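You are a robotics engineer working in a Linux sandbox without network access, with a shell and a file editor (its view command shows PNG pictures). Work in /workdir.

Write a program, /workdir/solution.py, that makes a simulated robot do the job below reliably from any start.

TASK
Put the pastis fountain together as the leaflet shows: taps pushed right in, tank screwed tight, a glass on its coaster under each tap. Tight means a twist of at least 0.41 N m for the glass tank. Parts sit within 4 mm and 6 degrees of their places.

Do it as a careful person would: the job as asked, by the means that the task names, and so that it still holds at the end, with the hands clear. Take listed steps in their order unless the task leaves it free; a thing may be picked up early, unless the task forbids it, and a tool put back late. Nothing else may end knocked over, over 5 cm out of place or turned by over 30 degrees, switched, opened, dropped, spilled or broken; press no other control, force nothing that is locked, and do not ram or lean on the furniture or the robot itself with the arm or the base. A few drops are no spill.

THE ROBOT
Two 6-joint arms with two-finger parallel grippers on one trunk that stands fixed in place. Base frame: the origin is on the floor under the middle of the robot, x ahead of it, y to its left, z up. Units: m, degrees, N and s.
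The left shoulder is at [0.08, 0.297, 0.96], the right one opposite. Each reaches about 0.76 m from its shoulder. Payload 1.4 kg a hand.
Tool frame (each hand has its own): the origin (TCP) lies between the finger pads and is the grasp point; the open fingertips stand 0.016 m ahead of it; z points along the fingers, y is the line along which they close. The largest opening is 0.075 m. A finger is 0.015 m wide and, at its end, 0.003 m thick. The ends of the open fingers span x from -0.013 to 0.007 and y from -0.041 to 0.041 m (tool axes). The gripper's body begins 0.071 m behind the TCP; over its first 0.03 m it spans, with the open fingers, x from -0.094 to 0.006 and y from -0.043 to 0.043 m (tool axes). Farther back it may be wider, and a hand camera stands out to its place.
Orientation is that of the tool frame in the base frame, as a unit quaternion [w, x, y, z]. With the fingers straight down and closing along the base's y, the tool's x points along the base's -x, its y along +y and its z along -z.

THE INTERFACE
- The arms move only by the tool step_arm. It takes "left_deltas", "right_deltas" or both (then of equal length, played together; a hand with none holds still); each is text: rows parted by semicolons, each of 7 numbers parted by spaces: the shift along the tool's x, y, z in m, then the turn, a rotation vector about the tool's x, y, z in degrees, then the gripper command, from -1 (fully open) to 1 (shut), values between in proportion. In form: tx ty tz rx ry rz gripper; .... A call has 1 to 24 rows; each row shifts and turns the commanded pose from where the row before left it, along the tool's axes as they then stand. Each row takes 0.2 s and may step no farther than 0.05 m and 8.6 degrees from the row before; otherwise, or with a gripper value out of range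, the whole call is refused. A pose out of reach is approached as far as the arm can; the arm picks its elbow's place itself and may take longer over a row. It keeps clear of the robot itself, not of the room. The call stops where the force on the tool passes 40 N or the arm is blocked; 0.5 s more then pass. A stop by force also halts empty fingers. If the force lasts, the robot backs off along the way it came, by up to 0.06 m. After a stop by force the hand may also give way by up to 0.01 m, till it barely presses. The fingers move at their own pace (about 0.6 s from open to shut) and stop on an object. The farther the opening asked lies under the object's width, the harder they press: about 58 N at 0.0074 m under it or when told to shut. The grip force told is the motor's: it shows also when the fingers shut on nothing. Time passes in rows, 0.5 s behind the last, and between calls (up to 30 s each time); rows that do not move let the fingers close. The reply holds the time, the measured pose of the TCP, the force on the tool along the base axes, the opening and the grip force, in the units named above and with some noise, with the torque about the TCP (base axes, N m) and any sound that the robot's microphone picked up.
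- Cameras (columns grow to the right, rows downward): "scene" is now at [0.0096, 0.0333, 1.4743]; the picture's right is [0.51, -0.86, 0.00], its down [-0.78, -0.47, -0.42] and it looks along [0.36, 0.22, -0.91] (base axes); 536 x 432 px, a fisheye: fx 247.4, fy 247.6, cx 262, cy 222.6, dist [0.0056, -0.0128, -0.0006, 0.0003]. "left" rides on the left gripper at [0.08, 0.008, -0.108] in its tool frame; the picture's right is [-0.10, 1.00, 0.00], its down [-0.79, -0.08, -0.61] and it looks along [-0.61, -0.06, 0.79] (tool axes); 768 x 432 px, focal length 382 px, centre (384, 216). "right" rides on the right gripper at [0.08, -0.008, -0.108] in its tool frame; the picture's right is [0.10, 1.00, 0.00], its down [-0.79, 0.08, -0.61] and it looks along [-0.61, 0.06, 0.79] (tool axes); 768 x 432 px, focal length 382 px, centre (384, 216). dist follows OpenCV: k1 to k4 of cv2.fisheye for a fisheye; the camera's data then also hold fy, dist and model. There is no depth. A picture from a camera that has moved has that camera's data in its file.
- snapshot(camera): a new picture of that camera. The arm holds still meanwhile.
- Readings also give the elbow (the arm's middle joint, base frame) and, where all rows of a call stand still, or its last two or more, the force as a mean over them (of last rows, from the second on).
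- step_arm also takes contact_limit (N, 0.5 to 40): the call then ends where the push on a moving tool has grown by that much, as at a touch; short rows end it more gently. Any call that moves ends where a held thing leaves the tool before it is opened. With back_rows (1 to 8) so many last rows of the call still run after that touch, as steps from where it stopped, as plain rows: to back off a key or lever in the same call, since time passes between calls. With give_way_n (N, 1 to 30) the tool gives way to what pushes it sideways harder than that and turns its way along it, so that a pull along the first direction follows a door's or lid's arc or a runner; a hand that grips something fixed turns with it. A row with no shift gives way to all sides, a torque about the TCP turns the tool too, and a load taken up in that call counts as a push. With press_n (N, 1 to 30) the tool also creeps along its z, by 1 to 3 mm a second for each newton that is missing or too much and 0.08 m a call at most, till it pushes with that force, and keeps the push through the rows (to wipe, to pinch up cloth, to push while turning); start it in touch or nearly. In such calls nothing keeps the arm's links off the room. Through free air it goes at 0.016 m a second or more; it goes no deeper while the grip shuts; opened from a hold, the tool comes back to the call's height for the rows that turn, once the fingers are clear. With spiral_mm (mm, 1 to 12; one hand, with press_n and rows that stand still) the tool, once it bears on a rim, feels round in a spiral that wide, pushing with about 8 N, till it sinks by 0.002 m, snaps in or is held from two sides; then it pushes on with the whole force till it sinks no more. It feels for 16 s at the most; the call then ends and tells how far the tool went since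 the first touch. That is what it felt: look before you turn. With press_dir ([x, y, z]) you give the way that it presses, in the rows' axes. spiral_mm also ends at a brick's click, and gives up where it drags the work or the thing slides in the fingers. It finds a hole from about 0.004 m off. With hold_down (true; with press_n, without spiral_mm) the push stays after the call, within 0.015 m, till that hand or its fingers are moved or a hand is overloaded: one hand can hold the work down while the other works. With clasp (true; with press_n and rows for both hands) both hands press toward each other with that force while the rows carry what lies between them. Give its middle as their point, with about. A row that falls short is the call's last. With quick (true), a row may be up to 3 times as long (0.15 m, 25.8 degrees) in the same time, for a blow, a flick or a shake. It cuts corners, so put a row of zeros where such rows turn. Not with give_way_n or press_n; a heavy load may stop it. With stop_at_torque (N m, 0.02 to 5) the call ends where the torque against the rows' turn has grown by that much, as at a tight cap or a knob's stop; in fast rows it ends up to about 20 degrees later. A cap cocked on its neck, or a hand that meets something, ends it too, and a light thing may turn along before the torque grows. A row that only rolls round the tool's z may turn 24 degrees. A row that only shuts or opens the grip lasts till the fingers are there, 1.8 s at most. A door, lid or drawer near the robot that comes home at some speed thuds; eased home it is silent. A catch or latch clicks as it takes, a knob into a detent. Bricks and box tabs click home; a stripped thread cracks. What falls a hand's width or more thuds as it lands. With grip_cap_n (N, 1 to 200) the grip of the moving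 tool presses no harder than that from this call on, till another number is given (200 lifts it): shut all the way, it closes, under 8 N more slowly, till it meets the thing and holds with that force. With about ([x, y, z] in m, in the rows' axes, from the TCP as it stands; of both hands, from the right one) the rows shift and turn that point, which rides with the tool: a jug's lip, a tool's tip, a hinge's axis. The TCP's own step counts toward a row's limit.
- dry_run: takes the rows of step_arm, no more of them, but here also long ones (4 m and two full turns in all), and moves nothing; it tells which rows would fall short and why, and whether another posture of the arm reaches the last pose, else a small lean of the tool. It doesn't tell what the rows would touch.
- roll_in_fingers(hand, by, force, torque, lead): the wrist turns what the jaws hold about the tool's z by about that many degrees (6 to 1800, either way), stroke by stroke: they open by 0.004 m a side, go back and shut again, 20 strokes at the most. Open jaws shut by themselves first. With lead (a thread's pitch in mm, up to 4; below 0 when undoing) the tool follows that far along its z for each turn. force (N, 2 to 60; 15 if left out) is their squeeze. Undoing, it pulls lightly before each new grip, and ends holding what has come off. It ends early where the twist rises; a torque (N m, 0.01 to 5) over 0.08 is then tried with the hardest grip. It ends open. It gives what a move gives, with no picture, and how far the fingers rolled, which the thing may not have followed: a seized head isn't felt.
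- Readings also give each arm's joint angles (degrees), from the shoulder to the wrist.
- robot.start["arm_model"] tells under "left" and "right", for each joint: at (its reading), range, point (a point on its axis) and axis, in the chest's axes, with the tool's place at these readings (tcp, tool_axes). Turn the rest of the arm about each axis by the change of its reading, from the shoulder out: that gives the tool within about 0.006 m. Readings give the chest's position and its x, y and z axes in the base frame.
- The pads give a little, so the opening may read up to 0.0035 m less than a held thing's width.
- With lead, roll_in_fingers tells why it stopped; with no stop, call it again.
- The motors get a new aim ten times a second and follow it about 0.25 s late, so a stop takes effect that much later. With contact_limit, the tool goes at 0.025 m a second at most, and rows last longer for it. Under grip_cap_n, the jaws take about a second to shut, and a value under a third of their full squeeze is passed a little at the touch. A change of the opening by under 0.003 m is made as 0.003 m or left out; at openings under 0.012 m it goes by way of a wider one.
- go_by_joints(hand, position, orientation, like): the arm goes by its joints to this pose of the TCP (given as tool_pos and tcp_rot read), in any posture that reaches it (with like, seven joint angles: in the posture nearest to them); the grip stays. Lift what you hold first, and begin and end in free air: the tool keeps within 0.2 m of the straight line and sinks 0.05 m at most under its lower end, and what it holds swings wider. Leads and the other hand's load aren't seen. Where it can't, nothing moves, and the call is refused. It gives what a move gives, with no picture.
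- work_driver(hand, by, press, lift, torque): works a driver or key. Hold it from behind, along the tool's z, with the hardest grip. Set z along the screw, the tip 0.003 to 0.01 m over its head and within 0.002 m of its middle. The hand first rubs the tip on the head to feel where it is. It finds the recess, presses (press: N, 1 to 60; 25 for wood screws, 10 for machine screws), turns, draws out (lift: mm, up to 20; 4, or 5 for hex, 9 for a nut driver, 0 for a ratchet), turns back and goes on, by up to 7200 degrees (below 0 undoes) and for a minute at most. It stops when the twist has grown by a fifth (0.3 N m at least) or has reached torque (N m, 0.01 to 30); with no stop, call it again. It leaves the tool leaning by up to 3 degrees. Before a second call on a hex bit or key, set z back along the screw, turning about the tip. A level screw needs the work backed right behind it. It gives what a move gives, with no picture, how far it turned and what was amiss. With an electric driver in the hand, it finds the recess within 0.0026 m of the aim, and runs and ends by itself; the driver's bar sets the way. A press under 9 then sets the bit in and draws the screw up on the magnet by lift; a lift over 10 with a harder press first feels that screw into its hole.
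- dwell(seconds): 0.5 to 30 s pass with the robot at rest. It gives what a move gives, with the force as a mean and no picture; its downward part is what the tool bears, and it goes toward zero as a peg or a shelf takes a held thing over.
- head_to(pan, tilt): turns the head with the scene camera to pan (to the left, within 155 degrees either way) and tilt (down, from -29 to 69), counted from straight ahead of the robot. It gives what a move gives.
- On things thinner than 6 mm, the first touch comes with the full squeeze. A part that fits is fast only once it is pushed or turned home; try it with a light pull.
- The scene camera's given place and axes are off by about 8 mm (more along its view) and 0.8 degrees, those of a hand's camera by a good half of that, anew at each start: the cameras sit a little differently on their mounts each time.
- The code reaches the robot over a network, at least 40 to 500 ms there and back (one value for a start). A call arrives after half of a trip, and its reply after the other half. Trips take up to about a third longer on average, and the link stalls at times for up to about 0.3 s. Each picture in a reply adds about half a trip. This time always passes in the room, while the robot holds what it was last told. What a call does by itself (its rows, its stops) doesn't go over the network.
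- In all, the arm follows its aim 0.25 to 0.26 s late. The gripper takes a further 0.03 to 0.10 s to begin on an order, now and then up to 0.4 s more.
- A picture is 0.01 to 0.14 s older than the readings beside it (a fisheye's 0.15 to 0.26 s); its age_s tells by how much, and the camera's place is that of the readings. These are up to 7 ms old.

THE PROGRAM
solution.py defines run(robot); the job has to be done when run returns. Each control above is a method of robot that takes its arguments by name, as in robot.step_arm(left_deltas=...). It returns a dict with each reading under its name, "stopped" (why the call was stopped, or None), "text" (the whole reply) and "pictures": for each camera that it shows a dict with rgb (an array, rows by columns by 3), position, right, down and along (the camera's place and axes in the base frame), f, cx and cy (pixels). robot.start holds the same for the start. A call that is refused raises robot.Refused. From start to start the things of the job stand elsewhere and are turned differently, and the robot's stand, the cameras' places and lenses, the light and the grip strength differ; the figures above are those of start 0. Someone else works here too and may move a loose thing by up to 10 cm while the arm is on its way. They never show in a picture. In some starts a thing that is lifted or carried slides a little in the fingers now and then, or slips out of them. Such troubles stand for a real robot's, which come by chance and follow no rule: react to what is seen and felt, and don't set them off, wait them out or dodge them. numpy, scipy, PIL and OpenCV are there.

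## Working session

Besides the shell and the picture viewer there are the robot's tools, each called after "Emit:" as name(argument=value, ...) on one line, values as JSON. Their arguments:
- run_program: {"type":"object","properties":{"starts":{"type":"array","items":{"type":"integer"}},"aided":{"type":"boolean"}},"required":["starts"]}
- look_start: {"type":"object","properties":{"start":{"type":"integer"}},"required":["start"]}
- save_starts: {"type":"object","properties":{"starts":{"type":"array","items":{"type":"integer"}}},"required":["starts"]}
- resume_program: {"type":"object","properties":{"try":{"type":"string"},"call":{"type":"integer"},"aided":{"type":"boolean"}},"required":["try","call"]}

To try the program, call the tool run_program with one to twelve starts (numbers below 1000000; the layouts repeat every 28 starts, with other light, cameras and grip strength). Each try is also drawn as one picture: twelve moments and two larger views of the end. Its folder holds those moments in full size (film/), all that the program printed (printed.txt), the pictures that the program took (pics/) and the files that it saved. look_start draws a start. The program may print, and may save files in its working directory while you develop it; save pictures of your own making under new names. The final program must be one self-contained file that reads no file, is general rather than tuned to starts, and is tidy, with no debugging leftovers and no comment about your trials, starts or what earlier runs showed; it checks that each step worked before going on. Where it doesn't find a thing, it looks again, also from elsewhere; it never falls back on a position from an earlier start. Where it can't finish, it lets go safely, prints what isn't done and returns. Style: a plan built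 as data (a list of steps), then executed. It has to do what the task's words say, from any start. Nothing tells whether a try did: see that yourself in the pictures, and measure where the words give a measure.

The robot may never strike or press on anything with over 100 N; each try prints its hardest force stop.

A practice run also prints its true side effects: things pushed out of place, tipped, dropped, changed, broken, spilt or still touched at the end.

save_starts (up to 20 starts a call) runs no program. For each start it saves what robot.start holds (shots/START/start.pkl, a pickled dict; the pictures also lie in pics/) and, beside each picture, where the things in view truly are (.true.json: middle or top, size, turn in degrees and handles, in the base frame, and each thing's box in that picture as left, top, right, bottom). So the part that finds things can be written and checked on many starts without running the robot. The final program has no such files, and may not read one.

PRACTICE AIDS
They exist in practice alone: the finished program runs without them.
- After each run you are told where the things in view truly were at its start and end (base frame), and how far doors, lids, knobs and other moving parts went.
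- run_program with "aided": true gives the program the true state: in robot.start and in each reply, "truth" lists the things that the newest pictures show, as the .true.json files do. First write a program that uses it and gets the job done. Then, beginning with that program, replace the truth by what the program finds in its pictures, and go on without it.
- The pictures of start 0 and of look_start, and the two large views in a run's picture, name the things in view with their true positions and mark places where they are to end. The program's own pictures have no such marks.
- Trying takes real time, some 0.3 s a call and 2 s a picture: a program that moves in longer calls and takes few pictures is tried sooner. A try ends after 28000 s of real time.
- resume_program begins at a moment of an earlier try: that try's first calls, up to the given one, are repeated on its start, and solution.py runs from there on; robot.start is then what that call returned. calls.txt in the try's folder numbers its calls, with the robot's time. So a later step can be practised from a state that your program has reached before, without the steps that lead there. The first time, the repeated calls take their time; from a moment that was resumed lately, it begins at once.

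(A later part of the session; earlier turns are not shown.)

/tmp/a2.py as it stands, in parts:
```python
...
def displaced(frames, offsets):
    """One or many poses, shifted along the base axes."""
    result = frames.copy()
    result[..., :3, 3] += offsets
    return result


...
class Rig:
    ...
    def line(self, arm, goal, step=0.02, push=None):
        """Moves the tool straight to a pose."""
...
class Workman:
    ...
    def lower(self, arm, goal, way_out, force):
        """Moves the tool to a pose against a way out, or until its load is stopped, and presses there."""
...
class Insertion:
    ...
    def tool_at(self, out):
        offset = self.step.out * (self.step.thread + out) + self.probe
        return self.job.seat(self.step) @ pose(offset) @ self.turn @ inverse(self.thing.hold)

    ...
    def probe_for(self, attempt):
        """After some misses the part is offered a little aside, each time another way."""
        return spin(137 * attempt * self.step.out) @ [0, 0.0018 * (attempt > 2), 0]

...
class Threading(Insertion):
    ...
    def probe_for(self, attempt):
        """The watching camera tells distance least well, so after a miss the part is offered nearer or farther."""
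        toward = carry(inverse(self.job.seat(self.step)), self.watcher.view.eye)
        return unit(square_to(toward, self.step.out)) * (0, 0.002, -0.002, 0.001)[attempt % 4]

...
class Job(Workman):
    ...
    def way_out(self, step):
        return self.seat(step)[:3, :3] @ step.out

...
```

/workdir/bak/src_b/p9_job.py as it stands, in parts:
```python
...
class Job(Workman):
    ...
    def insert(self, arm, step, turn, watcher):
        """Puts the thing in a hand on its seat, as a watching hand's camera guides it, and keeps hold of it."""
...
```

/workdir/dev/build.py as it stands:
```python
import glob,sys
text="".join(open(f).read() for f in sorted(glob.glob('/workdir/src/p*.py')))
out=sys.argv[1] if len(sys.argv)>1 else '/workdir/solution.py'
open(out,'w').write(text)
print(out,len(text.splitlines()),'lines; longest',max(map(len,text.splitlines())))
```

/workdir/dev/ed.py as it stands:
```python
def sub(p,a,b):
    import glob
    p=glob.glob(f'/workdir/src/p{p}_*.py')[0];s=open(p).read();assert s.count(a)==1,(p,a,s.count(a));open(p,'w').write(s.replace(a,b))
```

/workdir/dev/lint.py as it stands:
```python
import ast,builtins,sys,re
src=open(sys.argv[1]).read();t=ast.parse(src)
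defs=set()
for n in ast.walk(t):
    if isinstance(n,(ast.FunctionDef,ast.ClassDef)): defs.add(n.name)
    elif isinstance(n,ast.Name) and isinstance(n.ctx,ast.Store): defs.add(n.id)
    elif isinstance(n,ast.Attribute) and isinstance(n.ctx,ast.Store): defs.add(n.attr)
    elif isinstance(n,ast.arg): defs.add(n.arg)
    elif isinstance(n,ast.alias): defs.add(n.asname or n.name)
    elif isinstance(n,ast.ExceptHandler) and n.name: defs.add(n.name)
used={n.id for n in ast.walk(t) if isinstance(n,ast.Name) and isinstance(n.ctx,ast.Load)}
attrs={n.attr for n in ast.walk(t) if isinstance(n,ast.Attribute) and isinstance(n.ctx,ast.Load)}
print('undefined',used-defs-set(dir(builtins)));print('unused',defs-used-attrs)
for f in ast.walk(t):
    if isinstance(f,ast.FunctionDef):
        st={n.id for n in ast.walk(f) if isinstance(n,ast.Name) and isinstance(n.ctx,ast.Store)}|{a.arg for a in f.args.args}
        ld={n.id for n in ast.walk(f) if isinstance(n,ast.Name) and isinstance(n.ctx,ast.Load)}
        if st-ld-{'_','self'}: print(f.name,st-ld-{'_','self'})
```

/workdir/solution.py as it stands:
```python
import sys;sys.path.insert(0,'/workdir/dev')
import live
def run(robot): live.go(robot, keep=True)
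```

```bash
cd /workdir/dev; cat > edits/e3.py <<'E'
import sys;sys.path.insert(0,'/workdir/dev')
from ed import sub
sub(9,'''        self.sighted = False
''','''        self.overshoot = 0.0  # how far beyond the seat it is aimed, as the joints' friction may hold it back
        self.sighted = False
''')
sub(9,'''            self.rig.line(self.arm, displaced(self.tool_at(max(step.depth + height, -0.001)), offset), 0.005, push=0)
''','''            aim = self.tool_at(max(step.depth + height, -0.001 - self.overshoot))
            self.rig.line(self.arm, displaced(aim, offset), 0.005, push=0)
''')
sub(9,'''        return out - step.thread < 0.002 + 0.2 * step.depth and aside < step.slack + 0.0004 * attempt
''','''        lenience = 0.0004 * attempt
        return out - step.thread < 0.002 + 0.2 * step.depth + lenience and aside < step.slack + lenience
''')
sub(9,'''            self.probe = self.probe_for(attempt)
''','''            self.probe, self.overshoot = self.probe_for(attempt), min(0.0025 * attempt, 0.007)
''')
sub(9,'''                self.job.lower(arm, displaced(self.tool_at(0), offset), self.job.way_out(step), step.force)
''','''                self.job.lower(arm, displaced(self.tool_at(-self.overshoot), offset), self.job.way_out(step), step.force)
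''')
sub(9,'''        """Gets a step's part into a hand; returns that arm and the turn in which to seat the part."""
        for arm in self.rig.arms.values():
            if arm.load and arm.load is self.parts.get(step):
''','''        """Gets a step's part into a hand; returns that arm and the turn in which to seat the part.

        After every other setback a part that is still held is put down and taken afresh.
        """
        for arm in self.rig.arms.values():
            if arm.load and arm.load is self.parts.get(step) and self.setbacks[step] % 2:
''')
E
python3 edits/e3.py; cd ..; grep -n '.\{121,\}' src/*.py; python3 dev/lg.py 040 | sed -n '/start255/,$p' | fold -w 240; python3 dev/lg.py 040_start258 490 530 | cut -c1-150
```

```text
src/p9_job.py:374:                self.job.lower(arm, displaced(self.tool_at(-self.overshoot), offset), self.job.way_out(step), step.force)
== start255 63 survey max err 4 | 63 foot: foL25/0 [0.407 0.046] -89 | 82 1coaster: coL10/0 tilt23 a4 =-0.3/0.5 (0 0 0) | 110 2coaster: coL0/0 tilt25 a4 =-0.3/0.6 (-1 0 0) | 136 1glass: glR30/0
   140 ?? truth pastis glass [0.457, -0.12, 0.779] -176.0 0
   140 TROUBLE Missing('the glass is not where it was') fit>fetch>take>grasp>refit
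 | 140 1glass:
   140 find glass [0.543 -0.107 0.777]
   153 found [0.456 -0.120 0.780] tilt 1 [0.457, -0.12, 0.779]
 glR30/0 a5 a5 =0.4/0.6 (1 1 0) | 197 2glass: glL30/0 a5 =1.9/0.7 (0 -2 0) | 228 block: blL20/0 a5 =-0.6/0.4 (-1 0 0) | 259 1tap: taR28/0 a5 =0.6/0.8 (-1 0 -1) | 290 2tap: taR36/2 a5 =0.5/0.8 (-1 1 -1) | 324 seal: seL20/0 a6 =1.2/0.9 (-1 -1
 0) | 357 tank: taL30/0 a5
   396 NOTE thread True
 twist 61 ..14 13 7 16 52 72 =0.3/0.1 (0 0 1) | 508 sieve: siL30/0 tilt22
   520 !! stopped in row 4 (left hand): the held thing left the tool; the commanded pose is now the measured one None
   520 TROUBLE Missing('the sieve is not where it was') fit>fetch>take>line>follow>send
 | 520 sieve:
   522 find sieve [0.335 -0.248 0.794]
   525 found [0.333 -0.239 0.759] tilt 19 [0.332, -0.235, 0.757]
 siL30/0 tilt19 a5 =-0.5/0.1 (0 0 -2) | 555 lid: liR38/0 a5 =-1.7/0.9 (1 0 0)
== start258 63 survey max err 6 | 63 foot: [0.477 0.115] 178 | 63 1coaster: coL0/0 tilt20 a4 =-0.9/0.2 (0 0 0) | 90 2coaster: coL20/0 a4 =-0.7/0.5 (0 0 0) | 117 1glass: glR38/0 a5 a5 =-0.1/2.2 (-1 -2 0) | 165 2glass: glL30/0 a5 =1.6/0.4 (2 
0 0) | 194 block: blL20/1 a5 =-0.5/0.1 (0 0 0) | 223 1tap: taR44/3 a5 =0.1/0.2 (0 0 -1) | 258 2tap: taL36/2 a5 =0.3/0.6 (1 0 -1) | 294 seal: seL30/0 a5 =0.4/0.9 (-1 0 0) | 324 tank: taL30/0 a3
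   360 NOTE thread True
 twist 61 ..2 5 7 10 21 78 =0.3/0.3 (0 0 1) | 471 sieve: siR52/0
   482 TROUBLE Trouble('the right hand cannot reach along its way') fit>run>back_off>line
 | 482 sieve: siL30/0 a5 =-0.9/0.5 (0 0 -2) | 526 lid: liL52/0 a5 =-2.0/1.5 (1 0 0)

493 sieve 0.56 n323 [1.2 0.7 0.1] [0.5 0.0 -0.1] | take sieve left grip 0 lean 30 [0.404 -0.024 0.762] tilt 1
497 sieve 0.48 n397 [-1.5 -9.1 2.6] [-0.7 -0.5 0.1]
499 sieve 0.49 n401 [1.3 0.1 1.7] [-0.8 -0.6 0.1]
501 settle 1 [-0.3 -0.7 0.1] [-0.2 -0.4 0.0]
502 shut w 55.4 18N
504 held sieve 0.44 n394 [-0.1 0 -2.1] [-0.1 0.2 0.0]
506 held sieve 0.40 n393 [-0.4 0.2 0.2] [0.1 0.1 -0.0] | tank 0.50 n198 [-0.5 0.2 -5.7] [0.6 0.4 -0.1]
507 stray [-1.4 -0.3 0.0]
508 held sieve 0.41 n394 [0 0 -0.0] [0 0.1 0.0] | tank 0.52 n274 [0.4 -2.3 0.8] [0.7 -0.2 -0.1] | out 37.5 aside 2.3 turn 1.0 true [-0.1 2.3 35.5] til
509 stray [-0.7 0.9 0.0]
510 held sieve 0.41 n394 [0.1 0 -0.1] [0.1 0.0 -0.0] | tank 0.55 n301 [-0.4 -0.1 0.5] [0.2 -0.2 -0.1] | out 32.7 aside 0.7 turn 0.8 true [-0.1 0.3 31.
511 stray [0.1 0.5 0.0]
512 held sieve 0.42 n394 [-0.1 0.1 0.1] [0.1 0 -0.0] | tank 0.56 n305 [0.4 1.3 -0.4] [0.0 -0.2 -0.0] | out 30.5 aside 1.0 turn 0.7 true [-0.1 -0.7 29.
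513 stray [-0.5 -0.4 0.0]
514 held sieve 0.43 n395 [-0.1 0.0 0.1] [-0.1 -0.1 0.0] | tank 0.56 n306 [1.1 0.4 -1.5] [1.5 0.2 -0.2] | out 28.5 aside 2.1 turn 1.5 true [-0.1 0.3 25
515 stray [-0.4 -0.9 -0.0]
516 held sieve 0.43 n371 [0 0.0 0.1] [0.0 0 -0.0] | tank 0.58 n330 [-0.8 -2.0 1.6] [-0.1 -0.3 0.0] | out 20.7 aside 0.8 turn 1.9 true [1.9 -0.7 19.5] 
522 held sieve 0.41 n375 [-0.5 0.4 0.2] [0.0 -0.1 -0.0] | tank 0.44 n303 [-0.4 0.2 0.9] [-0.4 -0.6 0.1] | out -0.5 aside 0.2 turn 0.4 true [-0.1 0.3 -
525 check left | tank 0.41 n256 [-0.9 -0.5 0.5] [-0.3 -0.7 0.0] | sieve 0.45 n345 [0 -0.4 -0.4] [-0.1 -0.7 0.0] | out -0.9 aside 0.5 turn 0.1 true [-0
526 STEP lid clock 910 real 2826 | take lid left grip 0 lean 52 [0.408 -0.298 0.762] tilt 1
529 lid 0.30 n226 [0.1 -4.2 2.7] [0.0 -0.1 -0.0] | lid 0.56 n227 [0.1 -4.0 6.3] [-1.8 -0.7 0.2]
```

```bash
cd /workdir/dev; python3 - <<'E'
from ed import sub
sub(9,'''                self.job.lower(arm, displaced(self.tool_at(-self.overshoot), offset), self.job.way_out(step), step.force)
''','''                goal = displaced(self.tool_at(-self.overshoot), offset)
                self.job.lower(arm, goal, self.job.way_out(step), step.force)
''')
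E
cd ..; sed -n '1,3p;130,134p' runs/040_start244/calls.txt | cut -c1-400; ls runs/040_start244/pics | head -5; cat runs/040_start244/pics/$(ls runs/040_start244/pics | grep json | sed -n 50p) | head -c 700; echo; sed -n '/def run(self):/,/^TIGHT/p' src/p9_job.py | head -20; cp -r src bak/src_h; python3 dev/build.py; python3 dev/lint.py solution.py
```

```text
1 3.4 s step_arm
2 6.3 s step_arm
3 6.4 s snapshot
130 224.1 s step_arm
131 224.3 s snapshot
132 226.0 s step_arm
133 226.2 s snapshot
134 227.9 s step_arm
000_left.json
000_left.png
000_right.json
000_right.png
000_scene.json
{"position": [0.3789, 0.0078, 0.8373], "right": [-0.6722, 0.7403, -0.0001], "down": [0.3099, 0.2815, 0.9081], "along": [0.6723, 0.6105, -0.4187], "f": 382.2, "cx": 384.0, "cy": 216.0, "age_s": 0.027}
    def run(self):
        """Ends holding the part in its seat; after trouble, holding it clear or having let go where it sticks."""
        step, arm = self.step, self.arm
        self.job.move(arm, self.tool_at(step.depth + 0.02))
        try:
            self.tries()
        except Trouble:
            if arm.load and self.job.offset(step)[0] > step.depth / 2:
                self.back_off()
            if arm.load and self.job.offset(step)[0] < step.depth + 0.002:
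                self.job.release(arm, arm.load.grip)
            raise


TIGHT = 0.7  # N m to screw the tank to, well over the 0.41 asked for
    def run(self):
        try:
            self.work()
        except Trouble as trouble:
            print(f"Stopped because {trouble}.")
/workdir/solution.py 2422 lines; longest 120
undefined set()
unused {'_'}
```

```bash
cd /workdir && python3 dev/lint.py solution.py; wc -l solution.py; head -60 solution.py; ls; ls runs | tail -5
```

```text
undefined set()
unused {'_'}
2422 solution.py
"""Assembles the pastis fountain in the order of its leaflet."""
import collections
import contextlib
import copy
import functools
import itertools

import cv2
import numpy as np
from scipy import linalg, ndimage, optimize, sparse
from scipy.spatial import ConvexHull
from scipy.spatial.transform import Rotation

HANDS = ("left", "right")
SIDE = {"left": 1, "right": -1}
OTHER = {"left": "right", "right": "left"}
UP = np.array([0.0, 0.0, 1.0])


class Trouble(Exception):
    """A step did not work out as it should."""


class Stopped(Trouble):
    """A move was cut short by what it met."""


class Missing(Trouble):
    """A thing is not where it was taken to be, or may not be, and has to be looked for."""

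    def __init__(self, thing, how="is not where it was"):
        super().__init__(f"the {thing.kind.name} {how}")
        self.thing = thing


# ---------------------------------------------------------------- poses (4 x 4 matrices, metres and degrees)

def pose(position=(0, 0, 0), rotation=None):
    result = np.eye(4)
    result[:3, 3] = position
    if rotation is not None:
        result[:3, :3] = rotation
    return result


def spin(vector):
    return Rotation.from_rotvec(vector, degrees=True).as_matrix()


def spin_of(rotation):
    return Rotation.from_matrix(rotation[..., :3, :3]).as_rotvec(degrees=True)


def nudge(values):
    """The pose of three shifts and a rotation vector."""
    return pose(values[:3], spin(values[3:6]))


def turn_x(angle):
    return pose(rotation=spin([angle, 0, 0]))
bak
dev
pics
runs
shots
solution.py
src
start0
040_start251
040_start252
040_start254
040_start255
040_start258
```

Emit:
run_program(starts=[1000,1001,1002,1003,1004,1005,1006,1007,1008,1009])

```text
start 1000: the program ran to its end; ended at 908 s after 595 calls; force stops 0; side effects: none; picture: runs/041_start1000/film.png
truly, at the start (base frame, m): fountain foot middle [0.592, 0.116, 0.811], turned 151.0 degrees; blue coaster middle [0.434, 0.346, 0.749], turned 153.0 degrees; blue coaster middle [0.397, 0.012, 0.747], turned -27.0 degrees; pastis glass middle [0.552, 0.307, 0.779], turned -90.0 degrees; pastis glass middle [0.552, -0.057, 0.779], turned -90.0 degrees; tap block middle [0.409, 0.223, 0.762], turned -92.0 degrees; little tap middle [0.452, -0.16, 0.771], turned -90.0 degrees; little tap middle [0.532, -0.16, 0.771], turned -90.0 degrees; rubber seal middle [0.452, 0.485, 0.754], turned -90.0 degrees; ice sieve middle [0.561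, -0.288, 0.763], turned 1.0 degrees; fountain lid middle [0.419, -0.309, 0.763], turned 22.0 degrees; glass tank middle [0.566, 0.528, 0.792], turned -49.0 degrees; yellow parts board middle [0.567, 0.125, 0.749], turned -90.0 degrees
truly, at the end (base frame, m): fountain foot middle [0.518, 0.121, 0.811], turned -141.0 degrees; blue coaster middle [0.461, 0.076, 0.767], turned 160.0 degrees; blue coaster middle [0.572, 0.166, 0.767], turned 14.0 degrees; pastis glass middle [0.573, 0.166, 0.801], turned -66.0 degrees; pastis glass middle [0.462, 0.078, 0.801], turned -81.0 degrees; tap block middle [0.518, 0.121, 0.884], turned -144.0 degrees; little tap middle [0.482, 0.095, 0.88], turned -144.0 degrees; ice sieve middle [0.518, 0.121, 0.987], turned 35.0 degrees; fountain lid middle [0.519, 0.122, 1.023], turned 58.0 degrees; glass tank middle [0.518, 0.121, 0.946], turned 112.0 degrees
The fountain is assembled.

start 1001: the program ran to its end; ended at 854 s after 523 calls; force stops 0; side effects: none; picture: runs/041_start1001/film.png
truly, at the start (base frame, m): fountain foot middle [0.493, 0.013, 0.811], turned -91.0 degrees; blue coaster middle [0.353, 0.147, 0.749], turned -163.0 degrees; blue coaster middle [0.373, -0.132, 0.749], turned 167.0 degrees; pastis glass middle [0.496, 0.205, 0.779], turned 126.0 degrees; pastis glass middle [0.52, -0.164, 0.779], turned 155.0 degrees; tap block middle [0.481, 0.429, 0.762], turned -30.0 degrees; little tap middle [0.388, -0.27, 0.771], turned -91.0 degrees; little tap middle [0.468, -0.271, 0.771], turned -91.0 degrees; rubber seal middle [0.4, 0.375, 0.754], turned -91.0 degrees; ice sieve middle [0.532, -0.344, 0.763], turned -112.0 degrees; fountain lid middle [0.391, -0.406, 0.763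], turned -154.0 degrees; glass tank middle [0.504, 0.323, 0.792], turned -91.0 degrees; yellow parts board middle [0.508, 0.013, 0.749], turned -91.0 degrees
truly, at the end (base frame, m): fountain foot middle [0.427, 0.036, 0.811], turned -102.0 degrees; blue coaster middle [0.441, 0.107, 0.767], turned 141.0 degrees; blue coaster middle [0.413, -0.034, 0.767], turned -158.0 degrees; pastis glass middle [0.443, 0.106, 0.801], turned 85.0 degrees; pastis glass middle [0.414, -0.032, 0.801], turned -155.0 degrees; tap block middle [0.427, 0.036, 0.884], turned -104.0 degrees; little tap middle [0.417, -0.007, 0.88], turned -103.0 degrees; little tap middle [0.438, 0.079, 0.88], turned 77.0 degrees; rubber seal middle [0.427, 0.036, 0.893], turned 165.0 degrees; ice sieve middle [0.427, 0.036, 0.987], turned -64.0 degrees; fountain lid middle [0.428, 0.037, 1.023], turned -96.0 degrees; glass tank middle [0.427, 0.036, 0.946], turned 81.0 degrees
The fountain is assembled.

start 1002: the program ran to its end; ended at 838 s after 549 calls; force stops 0; side effects: none; picture: runs/041_start1002/film.png
truly, at the start (base frame, m): fountain foot middle [0.55, 0.15, 0.811], turned -175.0 degrees; blue coaster middle [0.459, 0.299, 0.749], turned 135.0 degrees; blue coaster middle [0.45, 0.01, 0.749], turned 41.0 degrees; pastis glass middle [0.593, 0.355, 0.779], turned -54.0 degrees; pastis glass middle [0.628, -0.078, 0.779], turned 16.0 degrees; tap block middle [0.484, 0.437, 0.762], turned -90.0 degrees; little tap middle [0.482, -0.118, 0.771], turned -90.0 degrees; little tap middle [0.562, -0.119, 0.771], turned -90.0 degrees; rubber seal middle [0.484, 0.527, 0.754], turned -90.0 degrees; ice sieve middle [0.571, -0.287, 0.759], turned -153.0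 degrees; fountain lid middle [0.449, -0.231, 0.763], turned -133.0 degrees; glass tank middle [0.581, 0.501, 0.792], turned 124.0 degrees; yellow parts board middle [0.598, 0.166, 0.749], turned -90.0 degrees
truly, at the end (base frame, m): fountain foot middle [0.52, 0.152, 0.811], turned -130.0 degrees; blue coaster middle [0.567, 0.206, 0.767], turned 155.0 degrees; blue coaster middle [0.473, 0.097, 0.767], turned 46.0 degrees; pastis glass middle [0.567, 0.207, 0.801], turned -19.0 degrees; pastis glass middle [0.475, 0.098, 0.801], turned 36.0 degrees; tap block middle [0.52, 0.152, 0.884], turned -133.0 degrees; little tap middle [0.49, 0.119, 0.88], turned -133.0 degrees; ice sieve middle [0.519, 0.152, 0.987], turned -88.0 degrees; fountain lid middle [0.52, 0.152, 1.023], turned -86.0 degrees; glass tank middle [0.52, 0.152, 0.946], turned -63.0 degrees
The fountain is assembled.

start 1003: the program ran to its end; ended at 1035 s after 622 calls; force stops 0; side effects: none; picture: runs/041_start1003/film.png
truly, at the start (base frame, m): fountain foot middle [0.502, 0.025, 0.811], turned -90.0 degrees; blue coaster middle [0.38, 0.102, 0.749], turned -75.0 degrees; blue coaster middle [0.345, -0.056, 0.747], turned 171.0 degrees; pastis glass middle [0.544, 0.202, 0.779], turned 41.0 degrees; pastis glass middle [0.502, -0.157, 0.779], turned -90.0 degrees; tap block middle [0.462, 0.462, 0.762], turned -78.0 degrees; little tap middle [0.402, -0.26, 0.771], turned -90.0 degrees; little tap middle [0.482, -0.26, 0.771], turned -90.0 degrees; rubber seal middle [0.402, 0.385, 0.754], turned -90.0 degrees; ice sieve middle [0.542, -0.383, 0.763], turned -36.0 degrees; fountain lid middle [0.425, -0.178, 0.763], turned 73.0 degrees; glass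 tank middle [0.507, 0.335, 0.792], turned -90.0 degrees; yellow parts board middle [0.517, 0.025, 0.749], turned -90.0 degrees
truly, at the end (base frame, m): fountain foot middle [0.448, 0.004, 0.811], turned -111.0 degrees; blue coaster middle [0.473, 0.073, 0.767], turned -126.0 degrees; blue coaster middle [0.424, -0.062, 0.767], turned 91.0 degrees; pastis glass middle [0.475, 0.072, 0.801], turned -10.0 degrees; pastis glass middle [0.425, -0.06, 0.801], turned -65.0 degrees; tap block middle [0.448, 0.004, 0.884], turned -112.0 degrees; little tap middle [0.432, -0.036, 0.88], turned -111.0 degrees; little tap middle [0.464, 0.045, 0.88], turned 68.0 degrees; ice sieve middle [0.448, 0.005, 0.987], turned 4.0 degrees; fountain lid middle [0.448, 0.005, 1.023], turned 80.0 degrees; glass tank middle [0.448, 0.004, 0.946], turned 74.0 degrees
The fountain is assembled.

start 1004: the program ran to its end; ended at 1037 s after 597 calls; force stops 0; side effects: none; picture: runs/041_start1004/film.png
truly, at the start (base frame, m): fountain foot middle [0.508, 0.194, 0.811], turned 7.0 degrees; blue coaster middle [0.404, 0.316, 0.749], turned 132.0 degrees; blue coaster middle [0.361, 0.058, 0.749], turned 31.0 degrees; pastis glass middle [0.515, 0.413, 0.779], turned 122.0 degrees; pastis glass middle [0.501, 0.068, 0.779], turned -176.0 degrees; tap block middle [0.398, 0.406, 0.762], turned 111.0 degrees; little tap middle [0.395, -0.106, 0.771], turned -90.0 degrees; little tap middle [0.475, -0.106, 0.771], turned -90.0 degrees; rubber seal middle [0.399, 0.539, 0.754], turned -90.0 degrees; ice sieve middle [0.501, -0.192, 0.763], turned 118.0 degrees; fountain lid middle [0.347, -0.273, 0.759], turned -90.0 degrees; glass tank middle [0.505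, 0.515, 0.792], turned -1.0 degrees; yellow parts board middle [0.512, 0.179, 0.749], turned -90.0 degrees
truly, at the end (base frame, m): fountain foot middle [0.508, 0.197, 0.811], turned 7.0 degrees; blue coaster middle [0.437, 0.187, 0.767], turned 110.0 degrees; blue coaster middle [0.58, 0.206, 0.767], turned 39.0 degrees; pastis glass middle [0.439, 0.186, 0.801], turned -153.0 degrees; tap block middle [0.508, 0.197, 0.884], turned 5.0 degrees; little tap middle [0.464, 0.193, 0.88], turned -175.0 degrees; ice sieve middle [0.509, 0.198, 0.987], turned 141.0 degrees; fountain lid middle [0.509, 0.198, 1.023], turned 14.0 degrees; glass tank middle [0.508, 0.197, 0.946], turned 158.0 degrees
The fountain is assembled.

start 1005: the program ran to its end; ended at 1005 s after 581 calls; force stops 0; side effects: none; picture: runs/041_start1005/film.png
truly, at the start (base frame, m): fountain foot middle [0.498, 0.054, 0.811], turned -151.0 degrees; blue coaster middle [0.307, 0.128, 0.749], turned -109.0 degrees; blue coaster middle [0.33, -0.113, 0.749], turned -102.0 degrees; pastis glass middle [0.484, 0.211, 0.779], turned -38.0 degrees; pastis glass middle [0.501, -0.202, 0.779], turned -34.0 degrees; tap block middle [0.363, 0.477, 0.759], turned 143.0 degrees; little tap middle [0.352, -0.26, 0.771], turned -90.0 degrees; little tap middle [0.432, -0.26, 0.771], turned -90.0 degrees; rubber seal middle [0.352, 0.385, 0.754], turned -90.0 degrees; ice sieve middle [0.445, -0.434, 0.758], turned 128.0 degrees; fountain lid middle [0.29, -0.364, 0.759], turned 148.0 degrees; glass tank middle [0.49, 0.35, 0.792], turned -129.0 degrees; yellow parts board middle [0.467, 0.025, 0.749], turned -90.0 degrees
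truly, at the end (base frame, m): fountain foot middle [0.498, 0.054, 0.811], turned -151.0 degrees; blue coaster middle [0.436, 0.02, 0.767], turned -139.0 degrees; blue coaster middle [0.562, 0.089, 0.767], turned -45.0 degrees; pastis glass middle [0.562, 0.09, 0.801], turned -9.0 degrees; pastis glass middle [0.437, 0.021, 0.801], turned -15.0 degrees; tap block middle [0.498, 0.054, 0.884], turned 26.0 degrees; little tap middle [0.459, 0.034, 0.88], turned -153.0 degrees; ice sieve middle [0.498, 0.053, 0.987], turned -149.0 degrees; fountain lid middle [0.499, 0.053, 1.023], turned -137.0 degrees; glass tank middle [0.498, 0.054, 0.946], turned 34.0 degrees
The fountain is assembled.

start 1006: the program ran to its end; ended at 868 s after 572 calls; force stops 0; side effects: none; picture: runs/041_start1006/film.png
truly, at the start (base frame, m): fountain foot middle [0.494, 0.178, 0.811], turned -90.0 degrees; blue coaster middle [0.394, 0.353, 0.749], turned -90.0 degrees; blue coaster middle [0.359, 0.034, 0.749], turned 66.0 degrees; pastis glass middle [0.535, 0.363, 0.779], turned -43.0 degrees; pastis glass middle [0.515, -0.018, 0.779], turned 109.0 degrees; tap block middle [0.355, 0.289, 0.762], turned -10.0 degrees; little tap middle [0.394, -0.107, 0.771], turned -90.0 degrees; little tap middle [0.474, -0.107, 0.771], turned -90.0 degrees; rubber seal middle [0.394, 0.538, 0.754], turned -90.0 degrees; ice sieve middle [0.533, -0.136, 0.763], turned 172.0 degrees; fountain lid middle [0.516, -0.243, 0.763], turned 114.0 degrees; glass tank middle [0.516, 0.579, 0.792], turned 87.0 degrees
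truly, at the end (base frame, m): fountain foot middle [0.458, 0.153, 0.811], turned -130.0 degrees; blue coaster middle [0.504, 0.207, 0.767], turned -99.0 degrees; blue coaster middle [0.413, 0.098, 0.767], turned 71.0 degrees; pastis glass middle [0.506, 0.206, 0.801], turned -38.0 degrees; pastis glass middle [0.414, 0.099, 0.801], turned 130.0 degrees; tap block middle [0.458, 0.153, 0.884], turned -131.0 degrees; little tap middle [0.429, 0.119, 0.88], turned -131.0 degrees; ice sieve middle [0.458, 0.153, 0.987], turned -166.0 degrees; fountain lid middle [0.458, 0.154, 1.023], turned 162.0 degrees; glass tank middle [0.458, 0.153, 0.946], turned -73.0 degrees
The fountain is assembled.

start 1007: the program ran to its end; ended at 817 s after 562 calls; force stops 0; side effects: none; picture: runs/041_start1007/film.png
truly, at the start (base frame, m): fountain foot middle [0.537, 0.235, 0.811], turned -115.0 degrees; blue coaster middle [0.354, 0.425, 0.749], turned 79.0 degrees; blue coaster middle [0.351, 0.063, 0.749], turned 161.0 degrees; pastis glass middle [0.497, 0.033, 0.779], turned 134.0 degrees; tap block middle [0.385, 0.186, 0.762], turned -135.0 degrees; little tap middle [0.383, -0.095, 0.771], turned -91.0 degrees; little tap middle [0.463, -0.096, 0.771], turned -91.0 degrees; rubber seal middle [0.391, 0.55, 0.754], turned -91.0 degrees; ice sieve middle [0.38, -0.235, 0.763], turned -30.0 degrees; fountain lid middle [0.531, -0.098, 0.763], turned -127.0 degrees; glass tank middle [0.487, 0.524, 0.792], turned -26.0 degrees; yellow parts board middle [0.502, 0.188, 0.749], turned -91.0 degrees
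truly, at the end (base frame, m): fountain foot middle [0.537, 0.235, 0.811], turned -115.0 degrees; blue coaster middle [0.507, 0.17, 0.767], turned -35.0 degrees; blue coaster middle [0.566, 0.3, 0.767], turned -132.0 degrees; pastis glass middle [0.567, 0.3, 0.801], turned 23.0 degrees; pastis glass middle [0.507, 0.169, 0.801], turned -176.0 degrees; tap block middle [0.537, 0.235, 0.884], turned -117.0 degrees; little tap middle [0.517, 0.196, 0.88], turned -118.0 degrees; ice sieve middle [0.538, 0.235, 0.987], turned 68.0 degrees; fountain lid middle [0.539, 0.235, 1.023], turned -109.0 degrees; glass tank middle [0.537, 0.235, 0.946], turned 147.0 degrees
The fountain is assembled.

start 1008: the program ran to its end; ended at 735 s after 527 calls; force stops 0; side effects: none; picture: runs/041_start1008/film.png
truly, at the start (base frame, m): fountain foot middle [0.497, 0.157, 0.811], turned -63.0 degrees; blue coaster middle [0.436, 0.332, 0.749], turned -89.0 degrees; blue coaster middle [0.459, -0.039, 0.749], turned 127.0 degrees; pastis glass middle [0.535, 0.341, 0.779], turned -89.0 degrees; pastis glass middle [0.543, -0.023, 0.779], turned -89.0 degrees; tap block middle [0.511, 0.451, 0.762], turned -11.0 degrees; little tap middle [0.445, -0.128, 0.771], turned -89.0 degrees; little tap middle [0.525, -0.126, 0.771], turned -89.0 degrees; rubber seal middle [0.432, 0.517, 0.754], turned -89.0 degrees; ice sieve middle [0.593, -0.142, 0.763], turned -18.0 degrees; fountain lid middle [0.554, -0.256, 0.763], turned 66.0 degrees; glass tank middle [0.536, 0.57, 0.792], turned 116.0 degrees; yellow parts board middle [0.554, 0.16, 0.749], turned -89.0 degrees
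truly, at the end (base frame, m): fountain foot middle [0.504, 0.089, 0.811], turned 11.0 degrees; blue coaster middle [0.433, 0.076, 0.767], turned -94.0 degrees; blue coaster middle [0.574, 0.102, 0.767], turned 133.0 degrees; pastis glass middle [0.433, 0.077, 0.801], turned -94.0 degrees; tap block middle [0.504, 0.089, 0.884], turned -172.0 degrees; little tap middle [0.46, 0.084, 0.88], turned -174.0 degrees; ice sieve middle [0.504, 0.089, 0.987], turned -14.0 degrees; fountain lid middle [0.505, 0.09, 1.023], turned 102.0 degrees; glass tank middle [0.504, 0.089, 0.946], turned -97.0 degrees
The fountain is assembled.

start 1009: the program ran to its end; ended at 866 s after 560 calls; force stops 0; side effects: none; picture: runs/041_start1009/film.png
truly, at the start (base frame, m): fountain foot middle [0.534, 0.138, 0.811], turned -90.0 degrees; blue coaster middle [0.427, 0.35, 0.749], turned -94.0 degrees; blue coaster middle [0.42, -0.009, 0.749], turned -2.0 degrees; pastis glass middle [0.532, 0.351, 0.779], turned 49.0 degrees; pastis glass middle [0.533, -0.044, 0.779], turned -90.0 degrees; tap block middle [0.44, 0.448, 0.762], turned -171.0 degrees; little tap middle [0.433, -0.146, 0.771], turned -90.0 degrees; little tap middle [0.513, -0.147, 0.771], turned -90.0 degrees; rubber seal middle [0.437, 0.499, 0.754], turned -90.0 degrees; ice sieve middle [0.523, -0.322, 0.757], turned 73.0 degrees; fountain lid middle [0.426, -0.281, 0.763], turned -66.0 degrees; glass tank middle [0.573, 0.5, 0.792], turned 126.0 degrees; yellow parts board middle [0.549, 0.138, 0.749], turned -90.0 degrees
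truly, at the end (base frame, m): fountain foot middle [0.501, 0.114, 0.811], turned -170.0 degrees; blue coaster middle [0.431, 0.103, 0.767], turned -112.0 degrees; pastis glass middle [0.432, 0.105, 0.801], turned -95.0 degrees; tap block middle [0.501, 0.114, 0.884], turned -173.0 degrees; little tap middle [0.458, 0.109, 0.88], turned -173.0 degrees; ice sieve middle [0.502, 0.115, 0.987], turned 127.0 degrees; fountain lid middle [0.502, 0.116, 1.023], turned -29.0 degrees; glass tank middle [0.501, 0.114, 0.946], turned -73.0 degrees
The fountain is assembled.
```

View /workdir/runs/041_start1000/film.png

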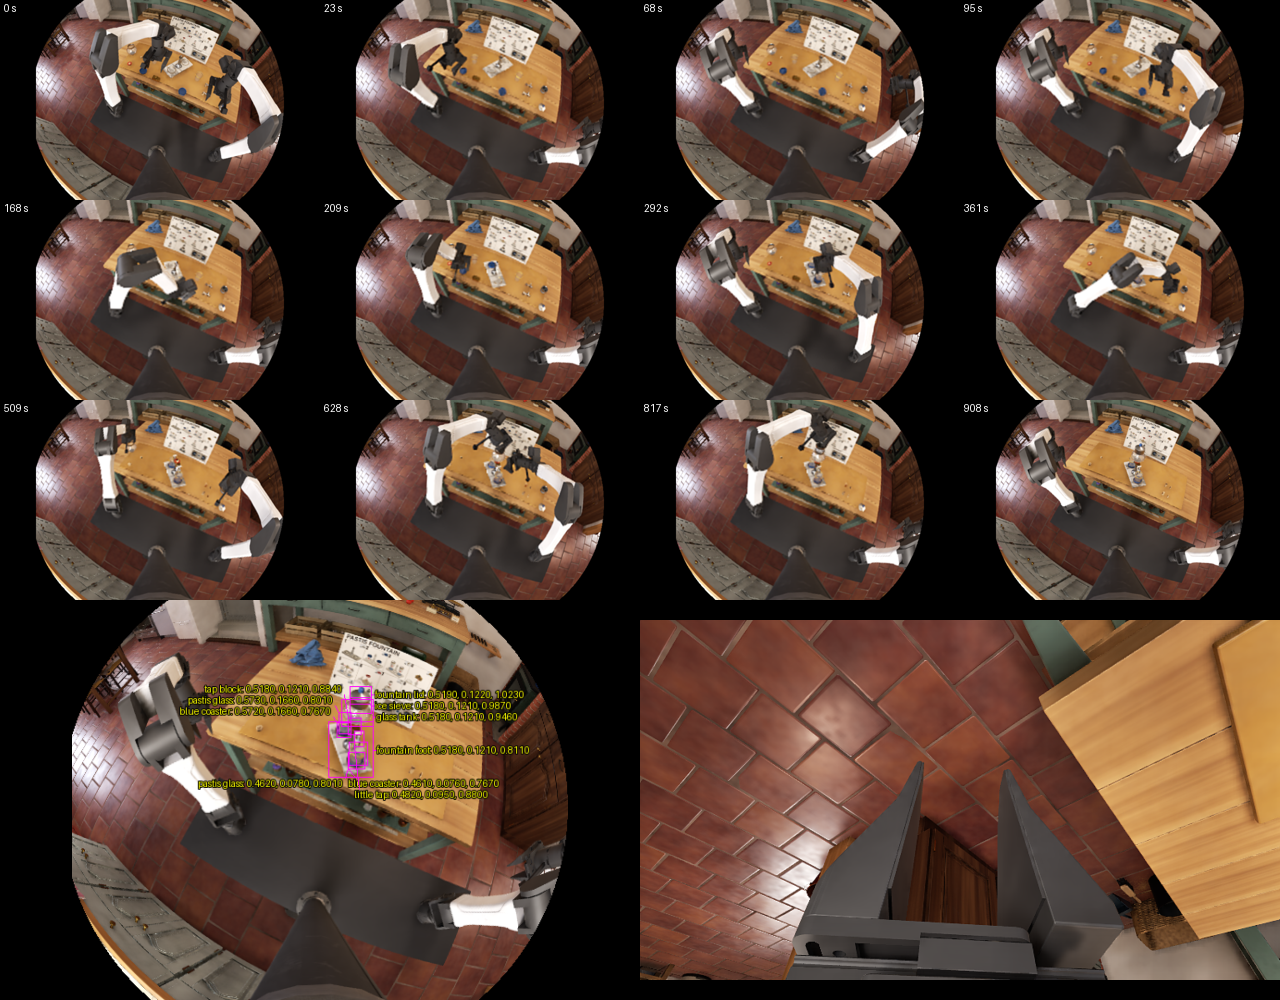

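```bash
cd /workdir; for s in 1000 1001 1002 1003 1004 1005 1006 1007 1008 1009; do echo == $s; cat runs/041_start$s/printed.txt; ls runs/041_start$s | tr '\n' ' '; ls runs/041_start$s/film | tr '\n' ' '; echo; ls runs/041_start$s/pics | wc -l; done; cp solution.py bak/solution_041.py
```

```text
== 1000
The fountain is assembled.
calls.txt film film.png pics printed.txt solution.py 00_0s.png 01_23s.png 02_68s.png 03_95s.png 04_168s.png 05_209s.png 06_292s.png 07_361s.png 08_509s.png 09_628s.png 10_817s.png 11_908s.png 
316
== 1001
The fountain is assembled.
calls.txt film film.png pics printed.txt solution.py 00_0s.png 01_27s.png 02_63s.png 03_93s.png 04_147s.png 05_208s.png 06_264s.png 07_368s.png 08_457s.png 09_564s.png 10_772s.png 11_854s.png 
298
== 1002
The fountain is assembled.
calls.txt film film.png pics printed.txt solution.py 00_0s.png 01_23s.png 02_67s.png 03_94s.png 04_148s.png 05_209s.png 06_264s.png 07_373s.png 08_466s.png 09_575s.png 10_791s.png 11_838s.png 
306
== 1003
The fountain is assembled.
calls.txt film film.png pics printed.txt solution.py 00_0s.png 01_42s.png 02_67s.png 03_110s.png 04_193s.png 05_247s.png 06_341s.png 07_426s.png 08_596s.png 09_817s.png 10_910s.png 11_1035s.png 
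360
== 1004
The fountain is assembled.
calls.txt film film.png pics printed.txt solution.py 00_0s.png 01_44s.png 02_70s.png 03_115s.png 04_201s.png 05_253s.png 06_352s.png 07_442s.png 08_605s.png 09_833s.png 10_925s.png 11_1037s.png 
338
== 1005
The fountain is assembled.
calls.txt film film.png pics printed.txt solution.py 00_0s.png 01_40s.png 02_63s.png 03_105s.png 04_192s.png 05_237s.png 06_340s.png 07_425s.png 08_586s.png 09_803s.png 10_892s.png 11_1005s.png 
328
== 1006
The fountain is assembled.
calls.txt film film.png pics printed.txt solution.py 00_0s.png 01_36s.png 02_63s.png 03_127s.png 04_158s.png 05_223s.png 06_276s.png 07_385s.png 08_477s.png 09_660s.png 10_781s.png 11_868s.png 
332
== 1007
The fountain is assembled.
calls.txt film film.png pics printed.txt solution.py 00_0s.png 01_30s.png 02_70s.png 03_95s.png 04_150s.png 05_208s.png 06_260s.png 07_363s.png 08_453s.png 09_560s.png 10_775s.png 11_817s.png 
330
== 1008
The fountain is assembled.
calls.txt film film.png pics printed.txt solution.py 00_0s.png 01_29s.png 02_55s.png 03_93s.png 04_147s.png 05_185s.png 06_230s.png 07_290s.png 08_360s.png 09_503s.png 10_620s.png 11_735s.png 
300
== 1009
The fountain is assembled.
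calls.txt film film.png pics printed.txt solution.py 00_0s.png 01_24s.png 02_63s.png 03_92s.png 04_162s.png 05_206s.png 06_283s.png 07_353s.png 08_491s.png 09_614s.png 10_800s.png 11_866s.png 
326
```

```bash
cd /workdir && ls runs/041_start1000/pics | grep png | tail -40 | tr '\n' ' '; echo; tail -60 runs/041_start1000/calls.txt | cut -c1-200
```

```text
373_left.png 378_right.png 380_right.png 382_right.png 384_right.png 386_right.png 388_right.png 390_right.png 392_right.png 398_right.png 405_right.png 409_right.png 540_left.png 544_right.png 552_right.png 554_right.png 564_right.png 569_left.png 573_left.png 575_left.png 577_left.png 579_left.png 581_left.png 584_left.png 586_left.png 591_left.png 594_left.png 598_right.png 602_right.png 604_right.png 613_right.png 619_left.png 627_left.png 629_left.png 631_left.png 633_left.png 635_left.png 637_left.png 641_left.png 644_left.png 
536 818.6 s step_arm
537 818.8 s snapshot
538 820.7 s step_arm
539 822.0 s step_arm
540 823.3 s step_arm
541 824.6 s step_arm
542 824.8 s snapshot
543 826.2 s step_arm
544 827.8 s step_arm
545 828.0 s snapshot
546 833.8 s step_arm
547 835.1 s step_arm
548 838.9 s step_arm
549 839.1 s snapshot
550 840.7 s step_arm
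551 842.8 s step_arm
552 844.4 s step_arm
553 844.5 s snapshot
554 848.5 s step_arm
555 848.7 s snapshot
556 850.5 s step_arm
557 852.0 s step_arm
558 853.3 s step_arm
559 854.4 s step_arm
560 855.8 s step_arm
561 857.1 s step_arm
562 858.2 s step_arm
563 859.7 s step_arm
564 859.9 s snapshot
565 865.4 s step_arm
566 866.5 s step_arm
567 871.5 s step_arm
568 875.0 s step_arm
569 875.2 s snapshot
570 876.9 s step_arm
571 877.8 s step_arm
572 878.7 s step_arm
573 879.6 s step_arm
574 880.5 s step_arm
575 882.4 s step_arm
576 884.0 s step_arm
577 884.2 s snapshot
578 889.1 s step_arm
579 889.3 s snapshot
580 890.9 s step_arm
581 891.1 s snapshot
582 892.5 s step_arm
583 892.8 s snapshot
584 894.2 s step_arm
585 894.4 s snapshot
586 895.8 s step_arm
587 896.0 s snapshot
588 897.4 s step_arm
589 898.8 s step_arm
590 900.1 s step_arm
591 900.3 s snapshot
592 901.7 s step_arm
593 903.2 s step_arm
594 903.4 s snapshot
595 908.2 s step_arm
```

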